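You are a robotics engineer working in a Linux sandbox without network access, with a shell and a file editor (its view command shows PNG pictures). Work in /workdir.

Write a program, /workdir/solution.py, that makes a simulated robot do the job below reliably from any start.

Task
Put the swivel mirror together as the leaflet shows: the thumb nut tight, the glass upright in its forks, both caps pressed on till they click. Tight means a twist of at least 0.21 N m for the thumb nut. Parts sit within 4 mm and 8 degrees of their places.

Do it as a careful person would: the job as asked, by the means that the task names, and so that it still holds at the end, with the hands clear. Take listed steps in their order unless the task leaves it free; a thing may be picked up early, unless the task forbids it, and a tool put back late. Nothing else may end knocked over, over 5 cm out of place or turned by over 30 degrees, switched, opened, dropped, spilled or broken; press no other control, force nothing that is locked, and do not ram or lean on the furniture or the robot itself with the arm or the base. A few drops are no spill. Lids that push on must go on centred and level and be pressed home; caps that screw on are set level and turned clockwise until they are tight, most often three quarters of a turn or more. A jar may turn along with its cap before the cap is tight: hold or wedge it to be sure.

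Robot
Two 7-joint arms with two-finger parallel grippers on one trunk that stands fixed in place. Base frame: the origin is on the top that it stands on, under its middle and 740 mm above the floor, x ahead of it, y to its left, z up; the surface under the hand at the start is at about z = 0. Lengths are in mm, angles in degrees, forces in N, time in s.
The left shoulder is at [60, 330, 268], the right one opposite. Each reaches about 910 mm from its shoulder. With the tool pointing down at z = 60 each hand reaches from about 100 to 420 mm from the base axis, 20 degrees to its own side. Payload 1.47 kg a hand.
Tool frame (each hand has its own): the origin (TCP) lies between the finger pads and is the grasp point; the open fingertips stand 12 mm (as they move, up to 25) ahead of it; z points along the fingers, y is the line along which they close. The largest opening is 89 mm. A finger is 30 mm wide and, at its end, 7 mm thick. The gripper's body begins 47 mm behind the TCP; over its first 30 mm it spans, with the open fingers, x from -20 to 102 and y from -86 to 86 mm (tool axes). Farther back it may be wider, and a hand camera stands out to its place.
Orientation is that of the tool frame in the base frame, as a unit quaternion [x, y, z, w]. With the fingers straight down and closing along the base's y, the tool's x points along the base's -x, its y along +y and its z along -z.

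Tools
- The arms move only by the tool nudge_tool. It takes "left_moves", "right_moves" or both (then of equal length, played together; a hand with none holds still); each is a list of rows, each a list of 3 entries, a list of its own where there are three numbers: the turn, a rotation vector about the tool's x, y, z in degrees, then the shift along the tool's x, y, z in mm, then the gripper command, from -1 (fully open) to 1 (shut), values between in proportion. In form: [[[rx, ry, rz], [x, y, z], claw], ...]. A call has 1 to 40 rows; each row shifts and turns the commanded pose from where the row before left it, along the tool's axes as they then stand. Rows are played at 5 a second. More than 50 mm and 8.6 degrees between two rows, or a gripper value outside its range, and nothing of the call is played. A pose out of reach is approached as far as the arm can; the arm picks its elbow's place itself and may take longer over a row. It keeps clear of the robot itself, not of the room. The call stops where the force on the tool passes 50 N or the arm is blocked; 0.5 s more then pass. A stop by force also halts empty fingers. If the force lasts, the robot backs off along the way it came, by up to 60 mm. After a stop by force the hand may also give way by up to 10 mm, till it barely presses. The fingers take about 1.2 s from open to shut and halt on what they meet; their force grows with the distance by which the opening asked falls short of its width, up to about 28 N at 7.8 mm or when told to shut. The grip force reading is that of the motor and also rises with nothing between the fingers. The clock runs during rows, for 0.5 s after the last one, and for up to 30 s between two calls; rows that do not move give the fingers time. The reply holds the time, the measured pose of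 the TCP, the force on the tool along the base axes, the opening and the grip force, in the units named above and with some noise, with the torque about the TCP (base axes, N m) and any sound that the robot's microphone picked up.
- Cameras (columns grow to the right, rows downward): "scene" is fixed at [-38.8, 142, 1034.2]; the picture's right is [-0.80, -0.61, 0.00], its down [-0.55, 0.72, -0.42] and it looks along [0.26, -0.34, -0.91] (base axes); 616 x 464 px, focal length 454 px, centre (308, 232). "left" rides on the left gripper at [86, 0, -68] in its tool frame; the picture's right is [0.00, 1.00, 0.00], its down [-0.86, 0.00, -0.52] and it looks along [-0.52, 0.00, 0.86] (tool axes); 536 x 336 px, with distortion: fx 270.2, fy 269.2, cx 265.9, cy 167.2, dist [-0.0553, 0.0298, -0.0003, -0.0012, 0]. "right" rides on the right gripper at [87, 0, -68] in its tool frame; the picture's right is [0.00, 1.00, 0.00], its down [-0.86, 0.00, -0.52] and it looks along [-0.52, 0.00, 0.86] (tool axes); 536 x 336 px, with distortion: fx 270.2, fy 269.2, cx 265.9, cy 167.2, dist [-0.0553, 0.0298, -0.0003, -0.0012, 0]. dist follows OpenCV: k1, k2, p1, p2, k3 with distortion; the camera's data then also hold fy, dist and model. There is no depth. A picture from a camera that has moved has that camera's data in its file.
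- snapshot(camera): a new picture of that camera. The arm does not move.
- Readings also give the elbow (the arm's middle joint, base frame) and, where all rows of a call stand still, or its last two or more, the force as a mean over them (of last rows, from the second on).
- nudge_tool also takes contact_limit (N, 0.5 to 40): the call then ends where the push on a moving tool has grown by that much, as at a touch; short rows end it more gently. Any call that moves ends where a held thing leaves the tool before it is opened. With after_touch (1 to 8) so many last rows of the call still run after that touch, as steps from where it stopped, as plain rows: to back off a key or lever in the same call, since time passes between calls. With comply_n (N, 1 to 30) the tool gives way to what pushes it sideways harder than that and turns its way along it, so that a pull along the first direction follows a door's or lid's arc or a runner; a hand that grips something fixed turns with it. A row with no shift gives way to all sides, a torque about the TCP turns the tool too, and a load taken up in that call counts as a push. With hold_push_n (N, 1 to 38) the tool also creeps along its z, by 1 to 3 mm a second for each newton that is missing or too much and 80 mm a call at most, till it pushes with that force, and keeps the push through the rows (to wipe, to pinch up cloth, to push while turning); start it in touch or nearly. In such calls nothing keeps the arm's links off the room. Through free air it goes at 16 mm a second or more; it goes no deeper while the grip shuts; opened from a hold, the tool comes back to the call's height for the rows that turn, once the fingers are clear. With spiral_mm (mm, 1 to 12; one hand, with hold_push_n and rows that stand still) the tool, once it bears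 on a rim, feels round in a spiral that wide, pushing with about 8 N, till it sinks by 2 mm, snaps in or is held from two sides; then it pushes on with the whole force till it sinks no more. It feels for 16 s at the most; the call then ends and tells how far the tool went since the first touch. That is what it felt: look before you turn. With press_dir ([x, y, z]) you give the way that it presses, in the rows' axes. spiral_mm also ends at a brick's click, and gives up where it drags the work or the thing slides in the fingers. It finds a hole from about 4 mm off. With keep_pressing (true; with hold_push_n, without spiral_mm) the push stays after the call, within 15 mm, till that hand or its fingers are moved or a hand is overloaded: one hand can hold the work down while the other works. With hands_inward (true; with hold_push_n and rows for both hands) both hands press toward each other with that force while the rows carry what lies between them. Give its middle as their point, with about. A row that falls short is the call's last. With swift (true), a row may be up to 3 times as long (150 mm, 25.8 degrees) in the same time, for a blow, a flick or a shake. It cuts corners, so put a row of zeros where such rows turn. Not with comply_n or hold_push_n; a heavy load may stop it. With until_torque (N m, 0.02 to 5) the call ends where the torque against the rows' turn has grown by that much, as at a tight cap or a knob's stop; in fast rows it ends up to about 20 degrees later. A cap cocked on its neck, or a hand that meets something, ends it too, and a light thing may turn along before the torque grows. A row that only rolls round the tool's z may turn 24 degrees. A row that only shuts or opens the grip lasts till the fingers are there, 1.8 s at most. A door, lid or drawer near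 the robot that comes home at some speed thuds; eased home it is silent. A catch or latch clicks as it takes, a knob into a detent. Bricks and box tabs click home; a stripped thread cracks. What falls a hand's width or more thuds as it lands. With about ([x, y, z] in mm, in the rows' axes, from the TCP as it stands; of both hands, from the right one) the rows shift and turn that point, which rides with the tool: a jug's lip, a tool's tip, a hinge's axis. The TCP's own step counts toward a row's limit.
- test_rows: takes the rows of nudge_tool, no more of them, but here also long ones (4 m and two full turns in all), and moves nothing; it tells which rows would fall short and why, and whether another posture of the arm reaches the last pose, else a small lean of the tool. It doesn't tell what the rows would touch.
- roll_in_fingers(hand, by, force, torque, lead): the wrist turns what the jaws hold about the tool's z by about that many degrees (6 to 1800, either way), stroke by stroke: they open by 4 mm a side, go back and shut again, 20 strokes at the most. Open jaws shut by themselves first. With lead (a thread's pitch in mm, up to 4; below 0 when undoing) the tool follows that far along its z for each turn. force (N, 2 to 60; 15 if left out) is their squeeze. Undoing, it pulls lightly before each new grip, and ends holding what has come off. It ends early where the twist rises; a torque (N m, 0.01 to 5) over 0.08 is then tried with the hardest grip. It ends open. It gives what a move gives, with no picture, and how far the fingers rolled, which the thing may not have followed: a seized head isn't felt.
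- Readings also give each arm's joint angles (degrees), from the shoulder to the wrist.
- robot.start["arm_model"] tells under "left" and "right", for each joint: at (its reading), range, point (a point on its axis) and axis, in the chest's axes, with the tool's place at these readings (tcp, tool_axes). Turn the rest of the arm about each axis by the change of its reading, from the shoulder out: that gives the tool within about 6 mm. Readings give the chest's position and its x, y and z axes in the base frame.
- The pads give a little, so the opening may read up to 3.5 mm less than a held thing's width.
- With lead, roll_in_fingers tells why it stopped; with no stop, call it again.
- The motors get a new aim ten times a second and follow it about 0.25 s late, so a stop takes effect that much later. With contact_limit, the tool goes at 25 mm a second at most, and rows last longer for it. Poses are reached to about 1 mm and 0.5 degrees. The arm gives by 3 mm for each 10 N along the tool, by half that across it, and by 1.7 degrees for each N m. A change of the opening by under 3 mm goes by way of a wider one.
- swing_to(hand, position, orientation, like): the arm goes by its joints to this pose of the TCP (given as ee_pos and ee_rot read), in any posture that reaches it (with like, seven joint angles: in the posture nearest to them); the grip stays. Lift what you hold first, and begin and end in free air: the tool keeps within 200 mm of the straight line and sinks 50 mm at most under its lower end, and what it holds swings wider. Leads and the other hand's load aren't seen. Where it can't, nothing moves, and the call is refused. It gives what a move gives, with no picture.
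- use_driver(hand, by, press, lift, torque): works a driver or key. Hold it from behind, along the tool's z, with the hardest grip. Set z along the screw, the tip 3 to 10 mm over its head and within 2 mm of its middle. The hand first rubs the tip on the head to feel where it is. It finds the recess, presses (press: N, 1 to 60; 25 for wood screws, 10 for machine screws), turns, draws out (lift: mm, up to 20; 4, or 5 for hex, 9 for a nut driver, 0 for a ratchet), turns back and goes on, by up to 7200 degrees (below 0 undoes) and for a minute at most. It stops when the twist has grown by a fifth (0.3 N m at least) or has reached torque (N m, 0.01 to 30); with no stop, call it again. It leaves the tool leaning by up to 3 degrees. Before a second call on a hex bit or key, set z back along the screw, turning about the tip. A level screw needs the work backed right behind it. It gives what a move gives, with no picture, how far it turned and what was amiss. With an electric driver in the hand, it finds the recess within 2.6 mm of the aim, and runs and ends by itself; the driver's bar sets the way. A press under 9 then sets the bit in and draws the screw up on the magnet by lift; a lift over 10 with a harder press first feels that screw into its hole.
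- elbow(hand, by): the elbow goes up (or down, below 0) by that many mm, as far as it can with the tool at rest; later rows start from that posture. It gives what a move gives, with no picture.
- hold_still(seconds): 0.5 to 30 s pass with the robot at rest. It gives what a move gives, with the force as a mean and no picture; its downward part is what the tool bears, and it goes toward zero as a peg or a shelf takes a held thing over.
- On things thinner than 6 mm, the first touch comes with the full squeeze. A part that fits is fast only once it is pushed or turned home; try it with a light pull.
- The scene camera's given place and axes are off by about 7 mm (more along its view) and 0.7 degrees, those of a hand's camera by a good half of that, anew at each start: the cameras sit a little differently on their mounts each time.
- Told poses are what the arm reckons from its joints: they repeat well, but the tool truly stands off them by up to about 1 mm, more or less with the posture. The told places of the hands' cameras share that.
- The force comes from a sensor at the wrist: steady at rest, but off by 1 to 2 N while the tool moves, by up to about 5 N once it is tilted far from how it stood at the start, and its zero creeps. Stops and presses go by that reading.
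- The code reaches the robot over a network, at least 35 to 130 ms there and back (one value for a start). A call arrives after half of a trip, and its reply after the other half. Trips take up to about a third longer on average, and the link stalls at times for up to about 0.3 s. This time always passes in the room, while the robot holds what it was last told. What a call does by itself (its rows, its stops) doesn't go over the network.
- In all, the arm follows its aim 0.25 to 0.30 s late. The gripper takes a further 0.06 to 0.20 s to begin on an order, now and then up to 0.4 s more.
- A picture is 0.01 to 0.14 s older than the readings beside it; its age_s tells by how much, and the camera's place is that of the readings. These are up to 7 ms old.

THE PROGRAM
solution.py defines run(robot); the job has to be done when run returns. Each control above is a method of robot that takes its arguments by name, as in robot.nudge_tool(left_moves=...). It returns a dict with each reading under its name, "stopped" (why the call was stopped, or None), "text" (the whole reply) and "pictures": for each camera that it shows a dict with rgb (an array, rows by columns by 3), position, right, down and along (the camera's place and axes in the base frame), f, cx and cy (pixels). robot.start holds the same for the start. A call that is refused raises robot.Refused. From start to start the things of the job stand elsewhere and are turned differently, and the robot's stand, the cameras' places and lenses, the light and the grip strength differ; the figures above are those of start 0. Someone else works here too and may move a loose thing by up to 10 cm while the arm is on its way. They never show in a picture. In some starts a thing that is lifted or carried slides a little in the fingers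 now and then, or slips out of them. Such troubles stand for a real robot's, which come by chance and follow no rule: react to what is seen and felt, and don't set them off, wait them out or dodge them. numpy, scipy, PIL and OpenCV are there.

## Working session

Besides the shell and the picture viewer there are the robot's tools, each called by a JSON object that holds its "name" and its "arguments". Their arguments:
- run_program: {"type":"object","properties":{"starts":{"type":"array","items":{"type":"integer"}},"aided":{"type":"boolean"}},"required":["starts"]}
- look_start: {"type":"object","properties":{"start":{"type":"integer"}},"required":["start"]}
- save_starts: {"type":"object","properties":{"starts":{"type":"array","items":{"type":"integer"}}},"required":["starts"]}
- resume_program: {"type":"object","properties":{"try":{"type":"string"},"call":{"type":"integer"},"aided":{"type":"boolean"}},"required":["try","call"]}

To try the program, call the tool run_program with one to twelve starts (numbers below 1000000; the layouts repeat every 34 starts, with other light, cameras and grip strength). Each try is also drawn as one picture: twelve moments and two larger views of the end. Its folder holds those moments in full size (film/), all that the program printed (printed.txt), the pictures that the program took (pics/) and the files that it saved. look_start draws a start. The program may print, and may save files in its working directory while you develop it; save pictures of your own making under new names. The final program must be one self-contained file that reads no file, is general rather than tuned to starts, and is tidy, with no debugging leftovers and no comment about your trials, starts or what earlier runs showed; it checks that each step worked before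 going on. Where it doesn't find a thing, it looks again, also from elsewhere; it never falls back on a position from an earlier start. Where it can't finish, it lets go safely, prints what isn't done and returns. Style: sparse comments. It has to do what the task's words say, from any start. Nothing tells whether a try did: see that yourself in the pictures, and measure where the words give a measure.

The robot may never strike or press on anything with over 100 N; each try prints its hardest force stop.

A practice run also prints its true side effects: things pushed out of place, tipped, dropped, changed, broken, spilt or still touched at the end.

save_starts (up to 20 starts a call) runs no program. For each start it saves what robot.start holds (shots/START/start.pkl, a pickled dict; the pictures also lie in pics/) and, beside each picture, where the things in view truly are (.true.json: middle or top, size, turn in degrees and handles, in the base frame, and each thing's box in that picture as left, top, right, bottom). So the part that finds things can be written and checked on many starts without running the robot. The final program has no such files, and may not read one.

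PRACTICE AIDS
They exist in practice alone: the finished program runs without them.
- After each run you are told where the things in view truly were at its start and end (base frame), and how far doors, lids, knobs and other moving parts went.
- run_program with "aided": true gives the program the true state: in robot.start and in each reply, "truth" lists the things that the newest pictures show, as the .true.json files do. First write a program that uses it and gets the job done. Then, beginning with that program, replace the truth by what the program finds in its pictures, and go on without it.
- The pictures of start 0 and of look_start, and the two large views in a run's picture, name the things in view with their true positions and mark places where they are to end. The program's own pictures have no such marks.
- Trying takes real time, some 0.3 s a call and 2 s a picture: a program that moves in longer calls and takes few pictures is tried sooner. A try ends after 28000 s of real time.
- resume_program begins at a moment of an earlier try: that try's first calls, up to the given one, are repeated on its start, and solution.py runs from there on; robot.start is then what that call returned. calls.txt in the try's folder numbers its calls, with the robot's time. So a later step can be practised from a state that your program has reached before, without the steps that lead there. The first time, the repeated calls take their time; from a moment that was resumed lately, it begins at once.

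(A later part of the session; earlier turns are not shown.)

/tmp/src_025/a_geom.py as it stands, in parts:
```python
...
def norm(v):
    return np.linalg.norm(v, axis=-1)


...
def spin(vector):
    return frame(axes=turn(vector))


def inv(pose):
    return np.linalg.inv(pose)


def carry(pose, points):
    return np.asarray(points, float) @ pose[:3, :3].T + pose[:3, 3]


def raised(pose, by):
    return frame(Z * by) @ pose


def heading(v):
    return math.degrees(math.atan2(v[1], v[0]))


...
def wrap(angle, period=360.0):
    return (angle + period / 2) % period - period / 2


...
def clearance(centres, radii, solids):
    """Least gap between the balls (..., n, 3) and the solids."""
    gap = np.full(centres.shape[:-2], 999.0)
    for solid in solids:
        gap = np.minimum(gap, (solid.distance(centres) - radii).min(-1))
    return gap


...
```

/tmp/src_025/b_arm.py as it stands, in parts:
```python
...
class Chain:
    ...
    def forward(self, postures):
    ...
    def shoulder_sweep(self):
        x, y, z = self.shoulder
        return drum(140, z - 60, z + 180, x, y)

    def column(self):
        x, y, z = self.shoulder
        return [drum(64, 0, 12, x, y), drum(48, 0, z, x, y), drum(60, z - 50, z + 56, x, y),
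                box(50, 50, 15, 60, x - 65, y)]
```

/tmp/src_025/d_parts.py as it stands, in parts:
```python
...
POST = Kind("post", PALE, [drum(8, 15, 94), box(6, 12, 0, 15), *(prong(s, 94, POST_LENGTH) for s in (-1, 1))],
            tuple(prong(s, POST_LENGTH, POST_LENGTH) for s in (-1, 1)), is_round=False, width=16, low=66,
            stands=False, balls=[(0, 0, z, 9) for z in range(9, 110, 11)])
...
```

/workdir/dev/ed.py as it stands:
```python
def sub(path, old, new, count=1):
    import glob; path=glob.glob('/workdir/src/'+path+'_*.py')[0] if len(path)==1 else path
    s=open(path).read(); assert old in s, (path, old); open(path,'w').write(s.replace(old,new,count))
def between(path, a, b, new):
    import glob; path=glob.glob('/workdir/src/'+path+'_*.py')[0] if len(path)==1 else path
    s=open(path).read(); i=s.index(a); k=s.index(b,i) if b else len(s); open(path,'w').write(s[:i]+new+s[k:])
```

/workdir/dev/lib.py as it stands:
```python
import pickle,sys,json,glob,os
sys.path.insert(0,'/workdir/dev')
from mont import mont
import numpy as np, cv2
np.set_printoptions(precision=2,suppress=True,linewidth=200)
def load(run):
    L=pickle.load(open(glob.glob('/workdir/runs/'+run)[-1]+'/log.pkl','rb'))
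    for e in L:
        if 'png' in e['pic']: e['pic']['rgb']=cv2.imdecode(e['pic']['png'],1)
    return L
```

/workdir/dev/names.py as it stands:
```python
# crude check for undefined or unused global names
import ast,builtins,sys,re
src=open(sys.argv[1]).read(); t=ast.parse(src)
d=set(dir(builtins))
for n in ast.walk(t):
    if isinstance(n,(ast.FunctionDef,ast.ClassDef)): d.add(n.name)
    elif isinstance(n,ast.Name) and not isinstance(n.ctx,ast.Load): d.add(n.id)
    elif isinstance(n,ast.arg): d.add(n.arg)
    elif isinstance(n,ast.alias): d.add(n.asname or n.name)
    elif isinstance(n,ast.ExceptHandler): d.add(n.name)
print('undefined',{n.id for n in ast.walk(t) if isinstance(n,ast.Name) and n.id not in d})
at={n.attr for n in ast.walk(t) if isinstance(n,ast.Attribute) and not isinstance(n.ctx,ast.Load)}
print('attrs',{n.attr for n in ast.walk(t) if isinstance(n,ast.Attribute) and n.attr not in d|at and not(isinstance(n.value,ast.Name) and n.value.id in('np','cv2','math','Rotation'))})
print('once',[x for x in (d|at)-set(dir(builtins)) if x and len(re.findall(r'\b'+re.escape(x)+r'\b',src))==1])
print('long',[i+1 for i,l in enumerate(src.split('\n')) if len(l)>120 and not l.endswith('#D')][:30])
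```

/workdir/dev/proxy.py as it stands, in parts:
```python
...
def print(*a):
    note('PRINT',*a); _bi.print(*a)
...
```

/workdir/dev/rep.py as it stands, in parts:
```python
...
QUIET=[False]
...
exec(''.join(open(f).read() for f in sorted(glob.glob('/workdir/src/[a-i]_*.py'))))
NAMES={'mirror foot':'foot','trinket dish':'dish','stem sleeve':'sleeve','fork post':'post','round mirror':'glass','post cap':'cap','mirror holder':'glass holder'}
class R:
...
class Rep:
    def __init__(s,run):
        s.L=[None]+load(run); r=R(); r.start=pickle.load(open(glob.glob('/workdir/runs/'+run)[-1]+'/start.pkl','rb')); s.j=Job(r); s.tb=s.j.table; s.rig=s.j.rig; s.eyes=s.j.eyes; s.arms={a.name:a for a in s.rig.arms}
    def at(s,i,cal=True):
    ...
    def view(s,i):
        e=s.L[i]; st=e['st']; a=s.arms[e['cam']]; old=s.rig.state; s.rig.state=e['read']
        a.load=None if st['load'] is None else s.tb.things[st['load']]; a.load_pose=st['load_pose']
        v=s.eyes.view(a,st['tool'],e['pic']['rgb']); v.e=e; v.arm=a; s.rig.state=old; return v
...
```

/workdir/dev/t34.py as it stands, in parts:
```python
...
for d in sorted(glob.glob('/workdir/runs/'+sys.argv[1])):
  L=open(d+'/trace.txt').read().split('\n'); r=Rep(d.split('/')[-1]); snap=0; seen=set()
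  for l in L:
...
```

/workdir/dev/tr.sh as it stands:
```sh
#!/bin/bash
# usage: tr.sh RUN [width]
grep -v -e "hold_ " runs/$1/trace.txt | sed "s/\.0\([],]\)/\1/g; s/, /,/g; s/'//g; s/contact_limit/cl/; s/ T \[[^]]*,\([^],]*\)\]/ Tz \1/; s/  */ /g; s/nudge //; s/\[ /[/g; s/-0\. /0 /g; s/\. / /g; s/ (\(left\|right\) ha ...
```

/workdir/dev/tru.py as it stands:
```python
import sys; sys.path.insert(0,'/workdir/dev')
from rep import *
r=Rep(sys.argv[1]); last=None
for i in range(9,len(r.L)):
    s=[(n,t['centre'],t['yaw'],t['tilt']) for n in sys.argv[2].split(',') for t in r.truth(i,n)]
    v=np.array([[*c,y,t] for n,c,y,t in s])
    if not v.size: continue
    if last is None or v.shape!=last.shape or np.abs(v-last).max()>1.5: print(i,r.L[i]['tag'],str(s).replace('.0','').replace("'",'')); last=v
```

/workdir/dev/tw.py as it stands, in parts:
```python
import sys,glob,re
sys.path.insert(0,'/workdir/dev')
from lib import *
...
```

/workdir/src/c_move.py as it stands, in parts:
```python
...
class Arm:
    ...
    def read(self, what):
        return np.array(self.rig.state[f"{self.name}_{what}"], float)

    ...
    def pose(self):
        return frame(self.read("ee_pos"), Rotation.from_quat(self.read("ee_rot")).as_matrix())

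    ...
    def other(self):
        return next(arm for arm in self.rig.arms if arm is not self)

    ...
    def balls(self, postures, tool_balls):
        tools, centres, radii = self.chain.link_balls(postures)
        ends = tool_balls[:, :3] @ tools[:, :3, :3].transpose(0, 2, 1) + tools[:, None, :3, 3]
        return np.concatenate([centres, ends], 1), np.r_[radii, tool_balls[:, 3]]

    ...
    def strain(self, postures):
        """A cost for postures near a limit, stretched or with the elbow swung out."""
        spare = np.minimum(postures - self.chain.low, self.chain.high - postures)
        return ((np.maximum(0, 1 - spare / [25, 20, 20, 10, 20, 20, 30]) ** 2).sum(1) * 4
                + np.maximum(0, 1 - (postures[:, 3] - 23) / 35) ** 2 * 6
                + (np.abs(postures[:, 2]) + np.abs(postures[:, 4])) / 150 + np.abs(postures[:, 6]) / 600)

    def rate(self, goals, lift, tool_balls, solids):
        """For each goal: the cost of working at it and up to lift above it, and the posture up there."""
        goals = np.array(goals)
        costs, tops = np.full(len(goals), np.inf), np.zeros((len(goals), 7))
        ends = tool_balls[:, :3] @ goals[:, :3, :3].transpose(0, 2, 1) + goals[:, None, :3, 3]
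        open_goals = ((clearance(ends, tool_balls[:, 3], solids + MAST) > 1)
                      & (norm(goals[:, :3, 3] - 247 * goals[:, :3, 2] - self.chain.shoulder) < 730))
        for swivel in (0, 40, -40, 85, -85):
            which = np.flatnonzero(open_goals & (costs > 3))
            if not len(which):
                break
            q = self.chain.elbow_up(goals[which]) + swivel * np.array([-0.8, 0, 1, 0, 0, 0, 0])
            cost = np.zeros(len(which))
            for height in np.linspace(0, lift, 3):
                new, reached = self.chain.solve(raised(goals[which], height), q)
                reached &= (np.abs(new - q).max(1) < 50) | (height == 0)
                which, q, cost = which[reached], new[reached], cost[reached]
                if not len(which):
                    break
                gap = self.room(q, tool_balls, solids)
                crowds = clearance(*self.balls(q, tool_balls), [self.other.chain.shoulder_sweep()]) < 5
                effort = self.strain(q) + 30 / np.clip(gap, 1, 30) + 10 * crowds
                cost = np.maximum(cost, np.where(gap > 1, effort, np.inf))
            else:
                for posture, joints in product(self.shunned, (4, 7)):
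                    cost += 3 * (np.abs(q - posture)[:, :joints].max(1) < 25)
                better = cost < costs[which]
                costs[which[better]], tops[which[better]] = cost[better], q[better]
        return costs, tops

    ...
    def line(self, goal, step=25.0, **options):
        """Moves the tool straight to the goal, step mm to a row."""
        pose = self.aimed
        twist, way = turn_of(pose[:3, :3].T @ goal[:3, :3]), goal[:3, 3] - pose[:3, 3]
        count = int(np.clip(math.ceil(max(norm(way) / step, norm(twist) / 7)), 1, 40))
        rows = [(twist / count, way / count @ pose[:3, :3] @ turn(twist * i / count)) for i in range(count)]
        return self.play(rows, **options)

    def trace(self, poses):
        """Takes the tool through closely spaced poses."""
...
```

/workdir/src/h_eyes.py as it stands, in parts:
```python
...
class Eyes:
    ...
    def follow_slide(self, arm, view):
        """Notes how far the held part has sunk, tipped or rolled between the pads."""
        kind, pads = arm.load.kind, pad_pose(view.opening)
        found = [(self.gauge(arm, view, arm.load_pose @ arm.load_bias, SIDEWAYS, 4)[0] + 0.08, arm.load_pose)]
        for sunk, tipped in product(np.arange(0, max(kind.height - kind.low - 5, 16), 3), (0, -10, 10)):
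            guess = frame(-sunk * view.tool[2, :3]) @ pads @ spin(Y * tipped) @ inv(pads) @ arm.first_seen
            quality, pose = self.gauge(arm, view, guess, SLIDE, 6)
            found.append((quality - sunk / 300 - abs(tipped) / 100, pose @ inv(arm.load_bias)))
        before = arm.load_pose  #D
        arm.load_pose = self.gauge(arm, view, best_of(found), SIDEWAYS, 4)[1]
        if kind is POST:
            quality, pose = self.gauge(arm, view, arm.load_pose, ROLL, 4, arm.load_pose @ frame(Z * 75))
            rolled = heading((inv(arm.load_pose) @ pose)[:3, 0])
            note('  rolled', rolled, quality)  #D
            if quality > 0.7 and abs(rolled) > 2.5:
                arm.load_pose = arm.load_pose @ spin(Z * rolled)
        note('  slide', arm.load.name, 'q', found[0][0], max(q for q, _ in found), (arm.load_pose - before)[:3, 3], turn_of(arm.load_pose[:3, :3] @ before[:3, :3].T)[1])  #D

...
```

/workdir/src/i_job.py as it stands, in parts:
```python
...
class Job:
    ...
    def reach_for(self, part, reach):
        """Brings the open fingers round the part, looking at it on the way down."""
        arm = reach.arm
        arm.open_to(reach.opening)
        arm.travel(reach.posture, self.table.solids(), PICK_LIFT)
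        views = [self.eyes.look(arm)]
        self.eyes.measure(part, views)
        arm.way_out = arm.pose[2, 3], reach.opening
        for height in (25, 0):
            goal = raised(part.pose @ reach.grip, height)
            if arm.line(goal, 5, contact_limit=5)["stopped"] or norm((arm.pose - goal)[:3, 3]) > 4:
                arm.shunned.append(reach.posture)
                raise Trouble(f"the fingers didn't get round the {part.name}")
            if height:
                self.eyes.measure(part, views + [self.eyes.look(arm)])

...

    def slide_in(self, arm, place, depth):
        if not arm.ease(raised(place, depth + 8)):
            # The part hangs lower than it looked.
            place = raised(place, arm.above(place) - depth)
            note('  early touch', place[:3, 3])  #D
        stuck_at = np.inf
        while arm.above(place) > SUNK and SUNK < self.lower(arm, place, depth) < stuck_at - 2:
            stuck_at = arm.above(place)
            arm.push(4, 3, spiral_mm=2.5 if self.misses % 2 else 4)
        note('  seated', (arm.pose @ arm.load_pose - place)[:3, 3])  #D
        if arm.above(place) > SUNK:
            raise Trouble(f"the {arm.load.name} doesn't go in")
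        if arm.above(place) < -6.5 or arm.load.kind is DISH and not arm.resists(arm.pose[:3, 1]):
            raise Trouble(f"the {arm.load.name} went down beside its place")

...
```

```bash
cd /workdir && python3 - <<'E'
import sys; sys.path.insert(0,'/workdir/dev')
from ed import *
sub('c','''                crowds = clearance(*self.balls(q, tool_balls), [self.other.chain.shoulder_sweep()]) < 5
                effort = self.strain(q) + 30 / np.clip(gap, 1, 30) + 10 * crowds
''','''                effort = self.strain(q) + self.crowding(q, tool_balls) + 30 / np.clip(gap, 1, 30)
''')
sub('c','''                for posture, joints in product(self.shunned, (4, 7)):
                    cost += 3 * (np.abs(q - posture)[:, :joints].max(1) < 25)
''','''                for posture in self.shunned:
                    apart = np.abs(raised(goals[which], lift) - self.chain.forward(posture)[0]) / (0.4, 0.4, 0.4, 80)
                    cost += 3 * (np.abs(q - posture)[:, :4].max(1) < 25) + 4 * (apart.max((1, 2)) < 1)
''')
sub('c','''    def rate(self''','''    def crowding(self, postures, tool_balls):
        """A cost for postures that hem the other arm in, or so near a column that the robot may balk."""
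        centres, radii = self.balls(postures, tool_balls)
        columns = [solid for arm in self.rig.arms for solid in arm.chain.column()[1:3]]
        return (10 * (clearance(centres, radii, [self.other.chain.shoulder_sweep()]) < 5)
                + np.clip(40 - clearance(centres[:, 10:], radii[10:], columns), 0, 14))

    def rate(self''')
E
OMP_NUM_THREADS=1 python3 dev/t33.py | tail -7;  dev/tr.sh 028_start204 200 | awk '/DONE tighten/{f=1} f{print} /PLAN glass/{exit}' | grep -v -e SNAP -e swing -e open_to -e ease -e "make way" -e reach_for| cut -c1-210 | head -70
```

```text
[ 160.9  -344.57    3.  ] 95.85504582292663
left
right 55/95:21+2 55/110:20+2 55/125:20+2 55/140:17+2 55/155:13+2 55/-159:18+3 -32/-54:22+1 -32/-39:19+1 -32/-24:16+1 -32/-9:15+1 -32/5:16+1
[ 154.37 -280.9     3.  ] 95.85504582292663
left 55/-174:17+2 55/-159:13+2 55/-144:12+2 55/-129:17+2 55/-114:20+2 55/-99:22+2 55/-84:22+1 -32/5:23+1 -32/20:20+1 -32/35:20+1 -32/50:22+1
right 55/170:15+2 55/-174:10+2 55/-129:10+2 55/-114:13+2 55/-99:15+2 55/-84:14+2 -32/5:12+1 -32/20:10+1 -32/35:10+1 -32/50:12+1 -32/65:16+1 -32/80:18+1
64
DONE tighten the thumb nut
PLAN post right 4.95 tilt -15.00 seat [139.48 -179.49 97.21] lean 0.00 0.00
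 track post holder 0.86 0.86 0.86 at [202.75 -372.5 -0.75] 82.74 moved [0.76 -0.41 -0.75] 0.10 bare 0.00
 track post holder 0.88 0.87 0.88 at [202.78 -372.55 -0.53] 82.66 moved [0.04 -0.05 0.22] -0.09 bare 0.00
#227 394/765 r back_out/rise/line [199,-404.7,156.3] F [0.9,-0.9,-0.8] Tz -0.02 op 16.00 
 rolled -2.40 0.66
 slide post q 0.55 0.65 [0.32 0 1.96] 0.32
 seat seen 0.50
 track foot 0.97 0.97 0.97 at [200.35 -137.58 -0.77] -3.88 moved [0.22 -0.49 -0.98] 0.08 bare 0.00
 fit cross bar q 0.99 at [200.65 -137.4 95.23] 34.94 moved [0.3 0.18 0 ] [0 0 -0.09]
 goal [139.99 -179.79 96.23]
#236 408/789 r lower/rise/line {cl: 4.0} [140.3,-177.8,205] F [-1.6,0.3,0.6] Tz 0.07 op 16.00 STOP row 10: touch
 lowered [0.05 0.06 14.15]
#237 412/798 r slide_in/push/stay {hold_push_n: 4,press_dir: ..,spiral_mm: 2.5} [140.3,-178.3,190.7] F [-1.5,0.3,0.4] Tz 0.04 op 16.00 STOP row 3: it sank and bears again,or is held from two sides the
 seated [0.06 -0.7 -0.14]
#239 415/802 r back_out/rise/line [140.4,-177.8,259] F [-2.1,0.6,0] Tz 0.07 op 28.10 
 track foot 0.88 0.88 0.88 at [200.59 -137.76 -1.23] -3.88 moved [0.24 -0.18 -0.46] 0.00 bare 0.00
 fit post q 0.77 at [140.4 -180 95.98] 34.45 moved [0.4 0.25 0.2 ] [-0.07 -0.16 -0.59]
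DONE fit the post
PLAN post right 5.59 tilt -15.00 seat [261.18 -95.27 95.77] lean 0.00 0.00
 track post holder 0.85 0.86 0.86 at [202.15 -372.94 -1.11] 82.68 moved [-0.63 -0.39 -0.58] 0.02 bare 0.00
 track post holder 0.86 0.85 0.86 at [202.41 -372.98 -0.3 ] 82.67 moved [0.26 -0.04 0.81] -0.01 bare 0.00
#254 434/829 r back_out/rise/line [206.9,-341.9,156.3] F [0.6,-0.3,-1.6] Tz -0.01 op 16.00 
 rolled 2.53 0.61
 slide post q 0.75 0.75 [1.28 0 0 ] -0.00
 seat seen 0.60
 track foot 0.96 0.96 0.96 at [200.22 -137.12 -0.46] -3.82 moved [-0.37 0.64 0.77] 0.06 bare 0.00
 fit cross bar q 0.97 at [200.59 -136.75 95.54] 34.98 moved [0.38 0.38 0 ] [0 0 -0.12]
 goal [261.22 -94.32 96.54]
#263 447/853 r lower/rise/line {cl: 4.0} [260.9,-95.1,204.4] F [-1.6,1.1,0] Tz 0.01 op 16.00 STOP row 9: touch
 lowered [-0.36 -0.05 14.93]
#264 464/898 r slide_in/push/stay {hold_push_n: 4,press_dir: ..,spiral_mm: 2.5} [258.3,-93.8,204.1] F [-1.6,0.1,3.6] Tz 0.02 op 16.00 the right tool went since the first touch: [-2.4,0.7,0.7]
#265 465/902 r lower/rise/line {cl: 4.0} [258.5,-93.3,204.1] F [-2.6,0.9,0.8] Tz 0.04 op 16.00 STOP row 3: touch
 lowered [-3.29 -0.2 14.64]
 seated [-3.29 -0.2 14.64]
PRINT the post doesnt go in
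#266 467/905 r back_out/rise/line [258,-93.9,256.9] F [-1.7,1.3,-1.4] Tz 0.01 op 16.00 
 rolled 3.61 0.69
 slide post q 0.77 0.77 [-0.74 0 0 ] 0.00
 seat seen 0.60
 track foot 0.96 0.97 0.97 at [200.35 -135.76 -0.69] -5.02 moved [0.13 1.37 -0.23] -1.21 bare 0.00
 fit cross bar q 0.95 at [200.77 -135.37 95.31] 33.76 moved [0.42 0.39 0 ] [0 0 -0.14]
 goal [262.29 -94.25 96.31]
#274 479/927 r lower/rise/line {cl: 4.0} [262.4,-95.2,203.3] F [-2.1,0.8,-0.4] Tz 0.02 op 16.00 STOP row 10: touch
 lowered [-0.11 -1.03 14.25]
#275 496/972 r slide_in/push/stay {hold_push_n: 4,press_dir: ..,spiral_mm: 4} [262.3,-93.8,203.5] F [0.6,0.1,4.4] Tz 0 op 16.00 the right tool went since the first touch: [-0.1,0.8,0.3]
#276 498/975 r lower/rise/line {cl: 4.0} [262.3,-93.8,203.7] F [0.2,1.3,0.2] Tz 0.01 op 16.00 STOP row 4: touch
 lowered [0.68 0.37 14.65]
 seated [0.68 0.37 14.65]
PRINT the post doesnt go in
#277 500/980 r back_out/rise/line [262.1,-93.9,258.9] F [-2,1.1,-1] Tz 0.03 op 16.00 
 rolled 2.92 0.69
 slide post q 0.77 0.77 [-1.27 0 0 ] 0.00
 seat seen 0.90
 track foot 0.35 0.51 0.84 at [198.54 -131.25 -1.36] -9.13 moved [-1.81 4.5 -0.67] -4.11 bare 0.00
 fit cross bar q 0.89 at [199.08 -131.02 94.64] 29.94 moved [0.54 0.23 0 ] [0 0 0.16]
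 goal [263.2 -94.08 95.64]
#285 514/1009 r lower/rise/line {cl: 4.0} [264.6,-95.3,204] F [0.9,-0.5,-0.6] Tz 0.02 op 16.00 STOP row 9: touch
 lowered [0.63 -0.38 15.95]
#286 532/1058 r slide_in/push/stay {hold_push_n: 4,press_dir: ..,spiral_mm: 2.5} [262.1,-94.8,203.7] F [4.8,-1.5,3] Tz 0.03 op 16.00 the right tool went since the first touch: [-2.3,0.5,-0.3]
#287 533/1061 r lower/rise/line {cl: 4.0} [261.9,-94.6,203.9] F [1.2,-0.3,1.1] Tz 0.01 op 16.00 STOP row 3: touch
 lowered [-1.48 1.02 15.86]
 seated [-1.48 1.02 15.86]
PRINT the post doesnt go in
#288 535/1065 r back_out/rise/line [260.8,-94.8,257.5] F [0.7,-0.6,-1.8] Tz 0.02 op 16.00 
 rolled 1.66 0.55
 slide post q 0.65 0.65 [-0.17 0 0 ] 0.00
 seat seen 1.00
 track post holder 1.00 0.23 1.00 at [202.02 -373.07 -0.79] 83.18 moved [-0.39 -0.09 -0.49] 0.52 bare 0.00
 goal [205.82 -341.3 2.21]
```

```bash
cd /workdir && python3 - <<'E'
import sys; sys.path.insert(0,'/workdir/dev')
from ed import *
sub('i','''            if arm.line(goal, 5, contact_limit=5)["stopped"] or norm((arm.pose - goal)[:3, 3]) > 4:
''','''            if arm.line(goal, 5, contact_limit=5)["stopped"] or norm((arm.pose - goal)[:3, 3] / leeway) > 1:
''')
sub('i','''        arm.way_out = arm.pose[2, 3], reach.opening
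        for height in (25, 0):
''','''        arm.way_out = arm.pose[2, 3], reach.opening
        leeway = 4, 4, max(4, 0.3 * (part.kind.height - part.kind.low) * part.pose[2, 2])
        for height in (25, 0):
''')
E
cat > dev/t35.py <<'E'
from rep import *
import re
QUIET[0]=True
rows=[]
for d in sorted(glob.glob('/workdir/runs/'+sys.argv[1])):
  L=open(d+'/trace.txt').read().split('\n'); lg=[None]+load(d.split('/')[-1]); snap=0
  for k,l in enumerate(L):
    if ' SNAP ' in l: snap=int(l.split()[2])
    if l.startswith('  rolled'):
        e=lg[snap]; P=e['st']['tool']@e['st']['load_pose']; T=[t for t in e['truth'] or [] if t['name']=='fork post' and norm(np.array(t['centre'])-carry(P,(0,0,57)))<15]
        if not T: continue
        nxt=next((x for x in L[k:] if x.startswith('  seated')),None)
        sp=sum('spiral_mm' in x for x in L[k:L.index(nxt,k)]) if nxt else 0
        ok=nxt and float(nxt.replace(']',' ').split()[-1])<10
        rows.append((wrap(T[0]['yaw']-heading(P[:3,0]),180),float(l.split()[1]),float(l.split()[2]),wrap(heading(inv(e['st']['load_pose'])[:3,0]),180),np.degrees(np.arcsin(e['st']['tool'][2,0])),T[0]['tilt'],sp,bool(ok),int(d[-3:])))
R_=np.array(rows); print(len(R_),'true roll, est, q, grip yaw, tilt, true tilt, spirals, ok')
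print(R_[(abs(R_[:,0])>1.6)|(abs(R_[:,1])>1.8)|(R_[:,7]==0)].round(2))
E
OMP_NUM_THREADS=1 python3 dev/t35.py "02[34578]_*"
```

```text
117 true roll, est, q, grip yaw, tilt, true tilt, spirals, ok
[[  0.02  -2.2    0.89  45.   -15.07   0.     0.     1.   135.  ]
 [  0.23  -4.23   0.48  75.     0.25   0.     1.     1.   141.  ]
 [ -0.36  -6.63   0.74  75.   -32.2    0.     3.     0.   142.  ]
 [  2.41   0.93   0.7   81.63 -32.32   1.     0.     1.   142.  ]
 [  0.48   3.56   0.75  -0.     0.     0.     1.     1.   143.  ]
 [  5.57   6.18   0.91   0.    -0.25   0.     0.     1.   143.  ]
 [ -0.09   2.85   0.76 -30.   -15.09   0.     1.     1.   152.  ]
 [ -0.33  -2.74   0.63  30.    -0.18   0.     1.     1.   153.  ]
 [  0.49  -2.29   0.47  45.    -0.47   0.     0.     1.   156.  ]
 [ -3.74  -2.8    0.47  75.     0.14   0.     1.     1.   158.  ]
 [ -0.61   3.54   0.71  30.    -0.43   0.     1.     1.   166.  ]
 [ -0.4   -4.38   0.5   45.     0.02   0.     0.     1.   190.  ]
 [  1.55  -2.46   0.65 -90.    -0.22   0.     1.     1.   191.  ]
 [ -0.33  -4.11   0.35  75.     0.17   0.     1.     1.   192.  ]
 [ -3.82  -1.83   0.53  75.     0.41   0.     1.     1.   194.  ]
 [ -2.39  -1.95   0.53  75.   -15.19   0.     1.     1.   201.  ]
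 [  0.15  -2.5    0.76  60.   -15.17   0.     0.     1.   202.  ]
 [ -0.82  -2.4    0.66  60.   -14.94   0.     1.     1.   204.  ]
 [  5.03   2.53   0.61  90.   -14.86   0.     1.     0.   204.  ]
 [  5.86   3.61   0.69  90.   -14.79   1.     1.     0.   204.  ]
 [  6.83   2.92   0.69 -90.   -14.88   0.     1.     0.   204.  ]
 [  7.4    1.66   0.55 -90.   -14.76   0.     1.     1.   204.  ]
 [  0.22  -1.91   0.66  45.     0.05   0.     0.     1.   206.  ]
 [ -0.47  -2.04   0.71  45.   -15.05   0.     1.     1.   207.  ]
 [ -2.27  -1.94   0.73 -30.    30.14   5.     1.     1.   207.  ]
 [  1.72   1.41   0.7   30.    -0.06   0.     1.     1.   209.  ]
 [  0.5   -1.89   0.69  60.    -0.36   0.     1.     1.   209.  ]
 [  0.14  -2.19   0.71  30.    -0.03   0.     1.     1.   213.  ]
 [  7.     8.13   0.83   0.    -0.12   0.     0.     1.   214.  ]]
```

```bash
cd /workdir && python3 - <<'E'
import sys; sys.path.insert(0,'/workdir/dev')
from ed import *
sub('h','if quality > 0.7 and abs(rolled) > 2.5:','if quality > 0.78 and abs(rolled) > 3:')
sub('i','''    def slide_in(self, arm, place, depth):
''','''    def slide_in(self, arm, place, depth):
        if arm.load.kind is POST:
            # After a miss: it may have rolled between the pads.
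            place = place @ spin(Z * (0, 3.5, -3.5)[(self.misses - 1) % 3])
''')
E
dev/tr.sh 028_start214 170 | grep -B16 -A22 "shut to 0" | grep -v -e "make way"| cut -c1-150; OMP_NUM_THREADS=1 python3 dev/tru.py 028_start214 "cap" | cut -c1-150 | head
```

```text
#324 SNAP 55 right fit/deliver/confirm/look
 track foot 1.00 0.97 1.00 at [516.86 40.56 0.38] 0.20 moved [-0.06 0.29 0.95] 0.15 bare 0.00
 fit cap q 0.97 at [459.83 -6.1 203.69] 39.29 moved [0.24 0.2 0.31] [-0.02 0.02 0 ]
DONE fit the cap
PLAN cap right 4.81 tilt 0.00 seat [574.14 87.42 203.38] lean 0.00 0.00
#325 543/1017 r reach_for/open_to/stay [459.8,-6.2,271.2] F [-0.5,0,0.1] Tz 0.01 op 42.80 
#326 544/1019 swing r travel/follow/swing dq 5 q [34,5,-5,93,0,82,46] [496,-78.6,336.6] F [-0.1,0.2,-0.3] Tz 0.01 op 42.80 
#327 546/1021 swing r travel/follow/swing dq 4 q [33,13,-4,117,1,50,46] [496.4,-79,136.5] F [-0.4,0,0] Tz 0.02 op 42.80 
#328 547/1022 swing r travel/follow/swing dq 0 q [30,17,0,120,0,43,46] [496.2,-78.5,86.6] F [-0.6,-0.2,-0.1] Tz 0.01 op 42.80 
#330 SNAP 56 right take/pick/reach_for/look
 track cap 0.98 0.98 0.98 at [497.72 -78.63 -0.06] 89.04 moved [1.53 0.07 -0.06] -0.00 bare 0.00
#331 550/1028 r pick/reach_for/line {cl: 5} [497.7,-78.5,51.4] F [-0.3,-0.3,-0.3] Tz 0.01 op 42.80 
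#333 SNAP 57 right take/pick/reach_for/look
 track cap 0.98 0.98 0.98 at [497.76 -78.68 -0.04] 89.04 moved [0.05 -0.04 0.02] 0.00 bare 0.00
#334 553/1033 r pick/reach_for/line {cl: 5} [497.9,-78.5,26.6] F [-0.2,-0.3,0.1] Tz 0.01 op 42.80 
#335 555/1035 r grip/open_to/stay [497.8,-78.5,26.7] F [-0.3,-0.4,0.2] Tz 0.01 op 0.00 
PRINT the fingers shut to 0 mm,which is not the caps width
#336 556/1036 r back_out/open_to/stay [497.8,-78.5,26.7] F [-0.5,-0.6,-0.2] Tz 0.01 op 43.60 
#337 558/1039 r back_out/rise/line [498.1,-78.3,87.1] F [-0.1,-0.3,-0.2] Tz 0 op 43.60 
PLAN cap right 5.07 tilt -0.00 seat [574.14 87.42 203.38] lean 0.00 0.00
#338 560/1041 r reach_for/open_to/stay [498,-78.4,86.7] F [-0.1,-0.1,0.1] Tz 0 op 43.60 
#339 562/1044 swing r travel/follow/swing dq 0 q [0,-6,0,103,0,82,-39] [510.2,-329.9,350.5] F [-0.5,-0.2,0] Tz 0 op 43.60 
#340 565/1047 swing r travel/follow/swing dq 1 q [0,20,31,119,-15,44,-124] [498,-78.7,87] F [-0.1,0,-0.1] Tz 0.01 op 43.60 
#342 SNAP 58 right take/pick/reach_for/look
 track cap 0.00 0.00 0.00 at [497.76 -78.68 0 ] 89.04 moved [0 0 0.04] -0.00 bare 1.00
PRINT the cap is not where it was
#343 568/1052 swing r travel/follow/swing dq 0 q [-1,15,33,117,-10,51,-127] [496.8,-78.1,136.6] F [-0.3,0.1,0.2] Tz 0.01 op 43.60 
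#344 569/1053 swing r follow/swing/swing dq 5 q [-18,8,25,116,18,68,-123] [494.6,-214.9,183.3] F [-0.8,-0.4,-0.4] Tz 0 op 43.60 
#345 571/1054 swing r follow/swing/swing dq 7 q [-32,0,13,115,46,87,-121] [498.7,-293.7,295.5] F [-0.4,-0.7,-0.4] Tz 0.06 op 43.60 
#347 SNAP 59 right locate/seek/peer/look
found again cap [436 -58.25 10.92] 0.86/90 0.86/0 0.86/0 0.84/180 0.82/90 0.82/90
#348 579/1068 swing r make_way/follow/swing dq 5 q [-20,-6,5,103,0,82,0] [494.7,-446.8,350.1] F [-0.2,-0.2,-0.1] Tz 0.01 op 43.60 
#349 581/1071 swing l travel/follow/swing dq 2 q [45,20,2,83,-1,77,-13] [454.4,-88.6,278.4] F [-0.1,-0.5,-0.3] Tz 0.03 op 25.60 
#350 582/1072 swing l travel/follow/swing dq 2 q [45,20,2,90,-1,69,-13] [453.6,-87.7,228.1] F [0,-0.6,-0.2] Tz 0.02 op 25.60 
#352 SNAP 60 left seek/inspect/peer/look
found again cap [434.93 -54.54 10.84] 0.82/0 0.78/0 0.78/117 0.78/117 0.77/8 0.77/9
#353 592/1089 swing l make_way/follow/swing dq 11 q [26,2,-11,75,0,104,-7] [494.8,212.9,469.1] F [0.3,-0.7,-0.2] Tz 0.02 op 25.60 
9 #33 pick/reach_for [(cap, [497, -78, 11], -133, 0), (cap, [616, 14, 11], -54, 0)]
53 #311 deliver/measure_seat [(cap, [497, -78, 11], -133, 0), (cap, [459, -7, 252], -5, 0)]
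54 #314 measure_seat/peer [(cap, [497, -78, 11], -133, 0), (cap, [459, -6, 292], -74, 0)]
55 #324 deliver/confirm [(cap, [497, -78, 11], -133, 0), (cap, [459, -7, 214], -6, 0)]
58 #342 pick/reach_for [(cap, [434, -54, 11], -115, 0), (cap, [459, -7, 214], -6, 0)]
65 #374 deliver/measure_seat [(cap, [574, 88, 252], -95, 0), (cap, [459, -7, 214], -6, 0)]
66 #377 measure_seat/peer [(cap, [574, 88, 292], -165, 0), (cap, [459, -7, 214], -6, 0)]
67 #411 deliver/confirm [(cap, [574, 87, 214], -95, 0), (cap, [459, -6, 214], -6, 0)]
```

```bash
cd /workdir && dev/tr.sh 028_start203 170 | grep -B3 -A14 "not where" | grep -v -e "make way" -e swing| cut -c1-150; OMP_NUM_THREADS=1 python3 dev/tru.py 028_start203 "foot" | cut -c1-150 | head -4; dev/tr.sh 028_start209 200 | grep -B18 -A18 "doesnt go" | grep -e slide\  -e lowered -e spiral -e track -e goal | cut -c1-220
```

```text
#50 SNAP 13 left deliver/measure_seat/peer/look
 track foot 0.10 0.08 0.10 at [393.08 -240.75 0.05] -0.00 moved [0.04 0.5 0.05] -0.00 bare 0.97
PRINT the foot is not where it was
#53 SNAP 14 right locate/seek/peer/look
found foot 0.72 next 0 [398 -238 0.] -0.00
#56 SNAP 15 right seek/inspect/peer/look
found foot 0.64 next 0 [394 -242 0.] -0.00
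#59 SNAP 16 right seek/inspect/peer/look
found foot 0.66 next 0 [394 -242 0.] -0.00
#62 SNAP 17 left fit/deliver/measure_seat/look
 slide dish q 0.52 0.87 [-2.9 0.01 5.57] 0.64
 seat seen 0.00
#65 SNAP 18 left deliver/measure_seat/peer/look
 track foot 0.11 0.19 0.19 at [386.39 -227.82 -0.22] -0.00 moved [-7.61 14.18 -0.22] -0.00 bare 0.28
PRINT the foot is not where it was
#68 SNAP 19 right locate/seek/peer/look
found foot 0.73 next 0 [398 -238 0.] -0.00
#71 SNAP 20 right seek/inspect/peer/look
found foot 0.68 next 0 [398 -238 0.] -0.00
#76 SNAP 21 right seek/inspect/peer/look
found foot 0.69 next 0 [394 -242 0.] -0.00
9 #33 pick/reach_for [(foot, [393, -241, 62], 80, 0)]
42 #237 persist/tighten [(foot, [390, -241, 62], 77, 0)]
 slide cross bar q 0.89 0.98 [-0.22 0 1.56] -0.27
 track foot 0.91 0.92 0.92 at [364.41 112.01 -0.61] 0.00 moved [-0.27 0.43 -1.04] 0.00 bare 0.00
 goal [364.41 112.01 95.39]
 lowered [0.18 -0.81 15.72]
#112 195/399 l slide_in/push/stay {hold_push_n: 4,press_dir: ..,spiral_mm: 2.5} [362.6,111.4,142] F [3.1,-0.2,-0.6] Tz -0.01 op 22.00 STOP row 3: it sank and bears again,or is held from two sides the 
 lowered [-1.38 -0.5 15.52]
 slide cross bar q 1.05 1.05 [-0.01 0 0 ] 0.00
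 track foot 0.88 0.87 0.88 at [364.3 111.75 -0.52] 0.00 moved [-0.11 -0.26 0.09] -0.00 bare 0.00
 goal [364.3 111.75 95.48]
 lowered [0.37 -0.21 15.73]
#123 212/439 l slide_in/push/stay {hold_push_n: 4,press_dir: ..,spiral_mm: 4} [364,111.3,126.3] F [0.1,-0.2,0.4] Tz 0 op 22.00 STOP row 3: it sank and bears again,or is held from two sides the left to
```

```bash
cd /workdir && dev/build.sh && python3 dev/names.py solution.py; wc -l solution.py src/*; cat dev/build.sh
```

```text
2170 solution.py
undefined set()
attrs {'append', 'mean', 'add', 'argmin', 'reshape', 'format_exc', 'time', 'as_matrix', 'setter', 'eigh', 'fromkeys', 'items', 'reduce', 'as_quat', 'split', 'argmax', 'flush', 'T', 'join', 'get', 'astype', 'startswith', 'dump', 'extract_stack', 'write', 'insert', 'snapshot', 'tolist', 'transpose', 'as_rotvec', 'search', 'pop'}
once ['_sys', '__getattr__']
long [2135, 2143, 2149, 2153, 2154, 2155, 2156, 2159, 2167, 2170]
  2170 solution.py
   155 src/a_geom.py
   124 src/b_arm.py
   358 src/c_move.py
   131 src/d_parts.py
   205 src/e_view.py
   277 src/f_table.py
   266 src/g_plan.py
   276 src/h_eyes.py
   337 src/i_job.py
  4299 total
#!/bin/bash
cd /workdir
if [ "$1" = final ]; then cat src/[a-i]_*.py | grep -v '#D$' > solution.py; else cat src/[a-i]_*.py dev/proxy.py > solution.py; fi
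python3 -m py_compile solution.py && wc -l solution.py
```

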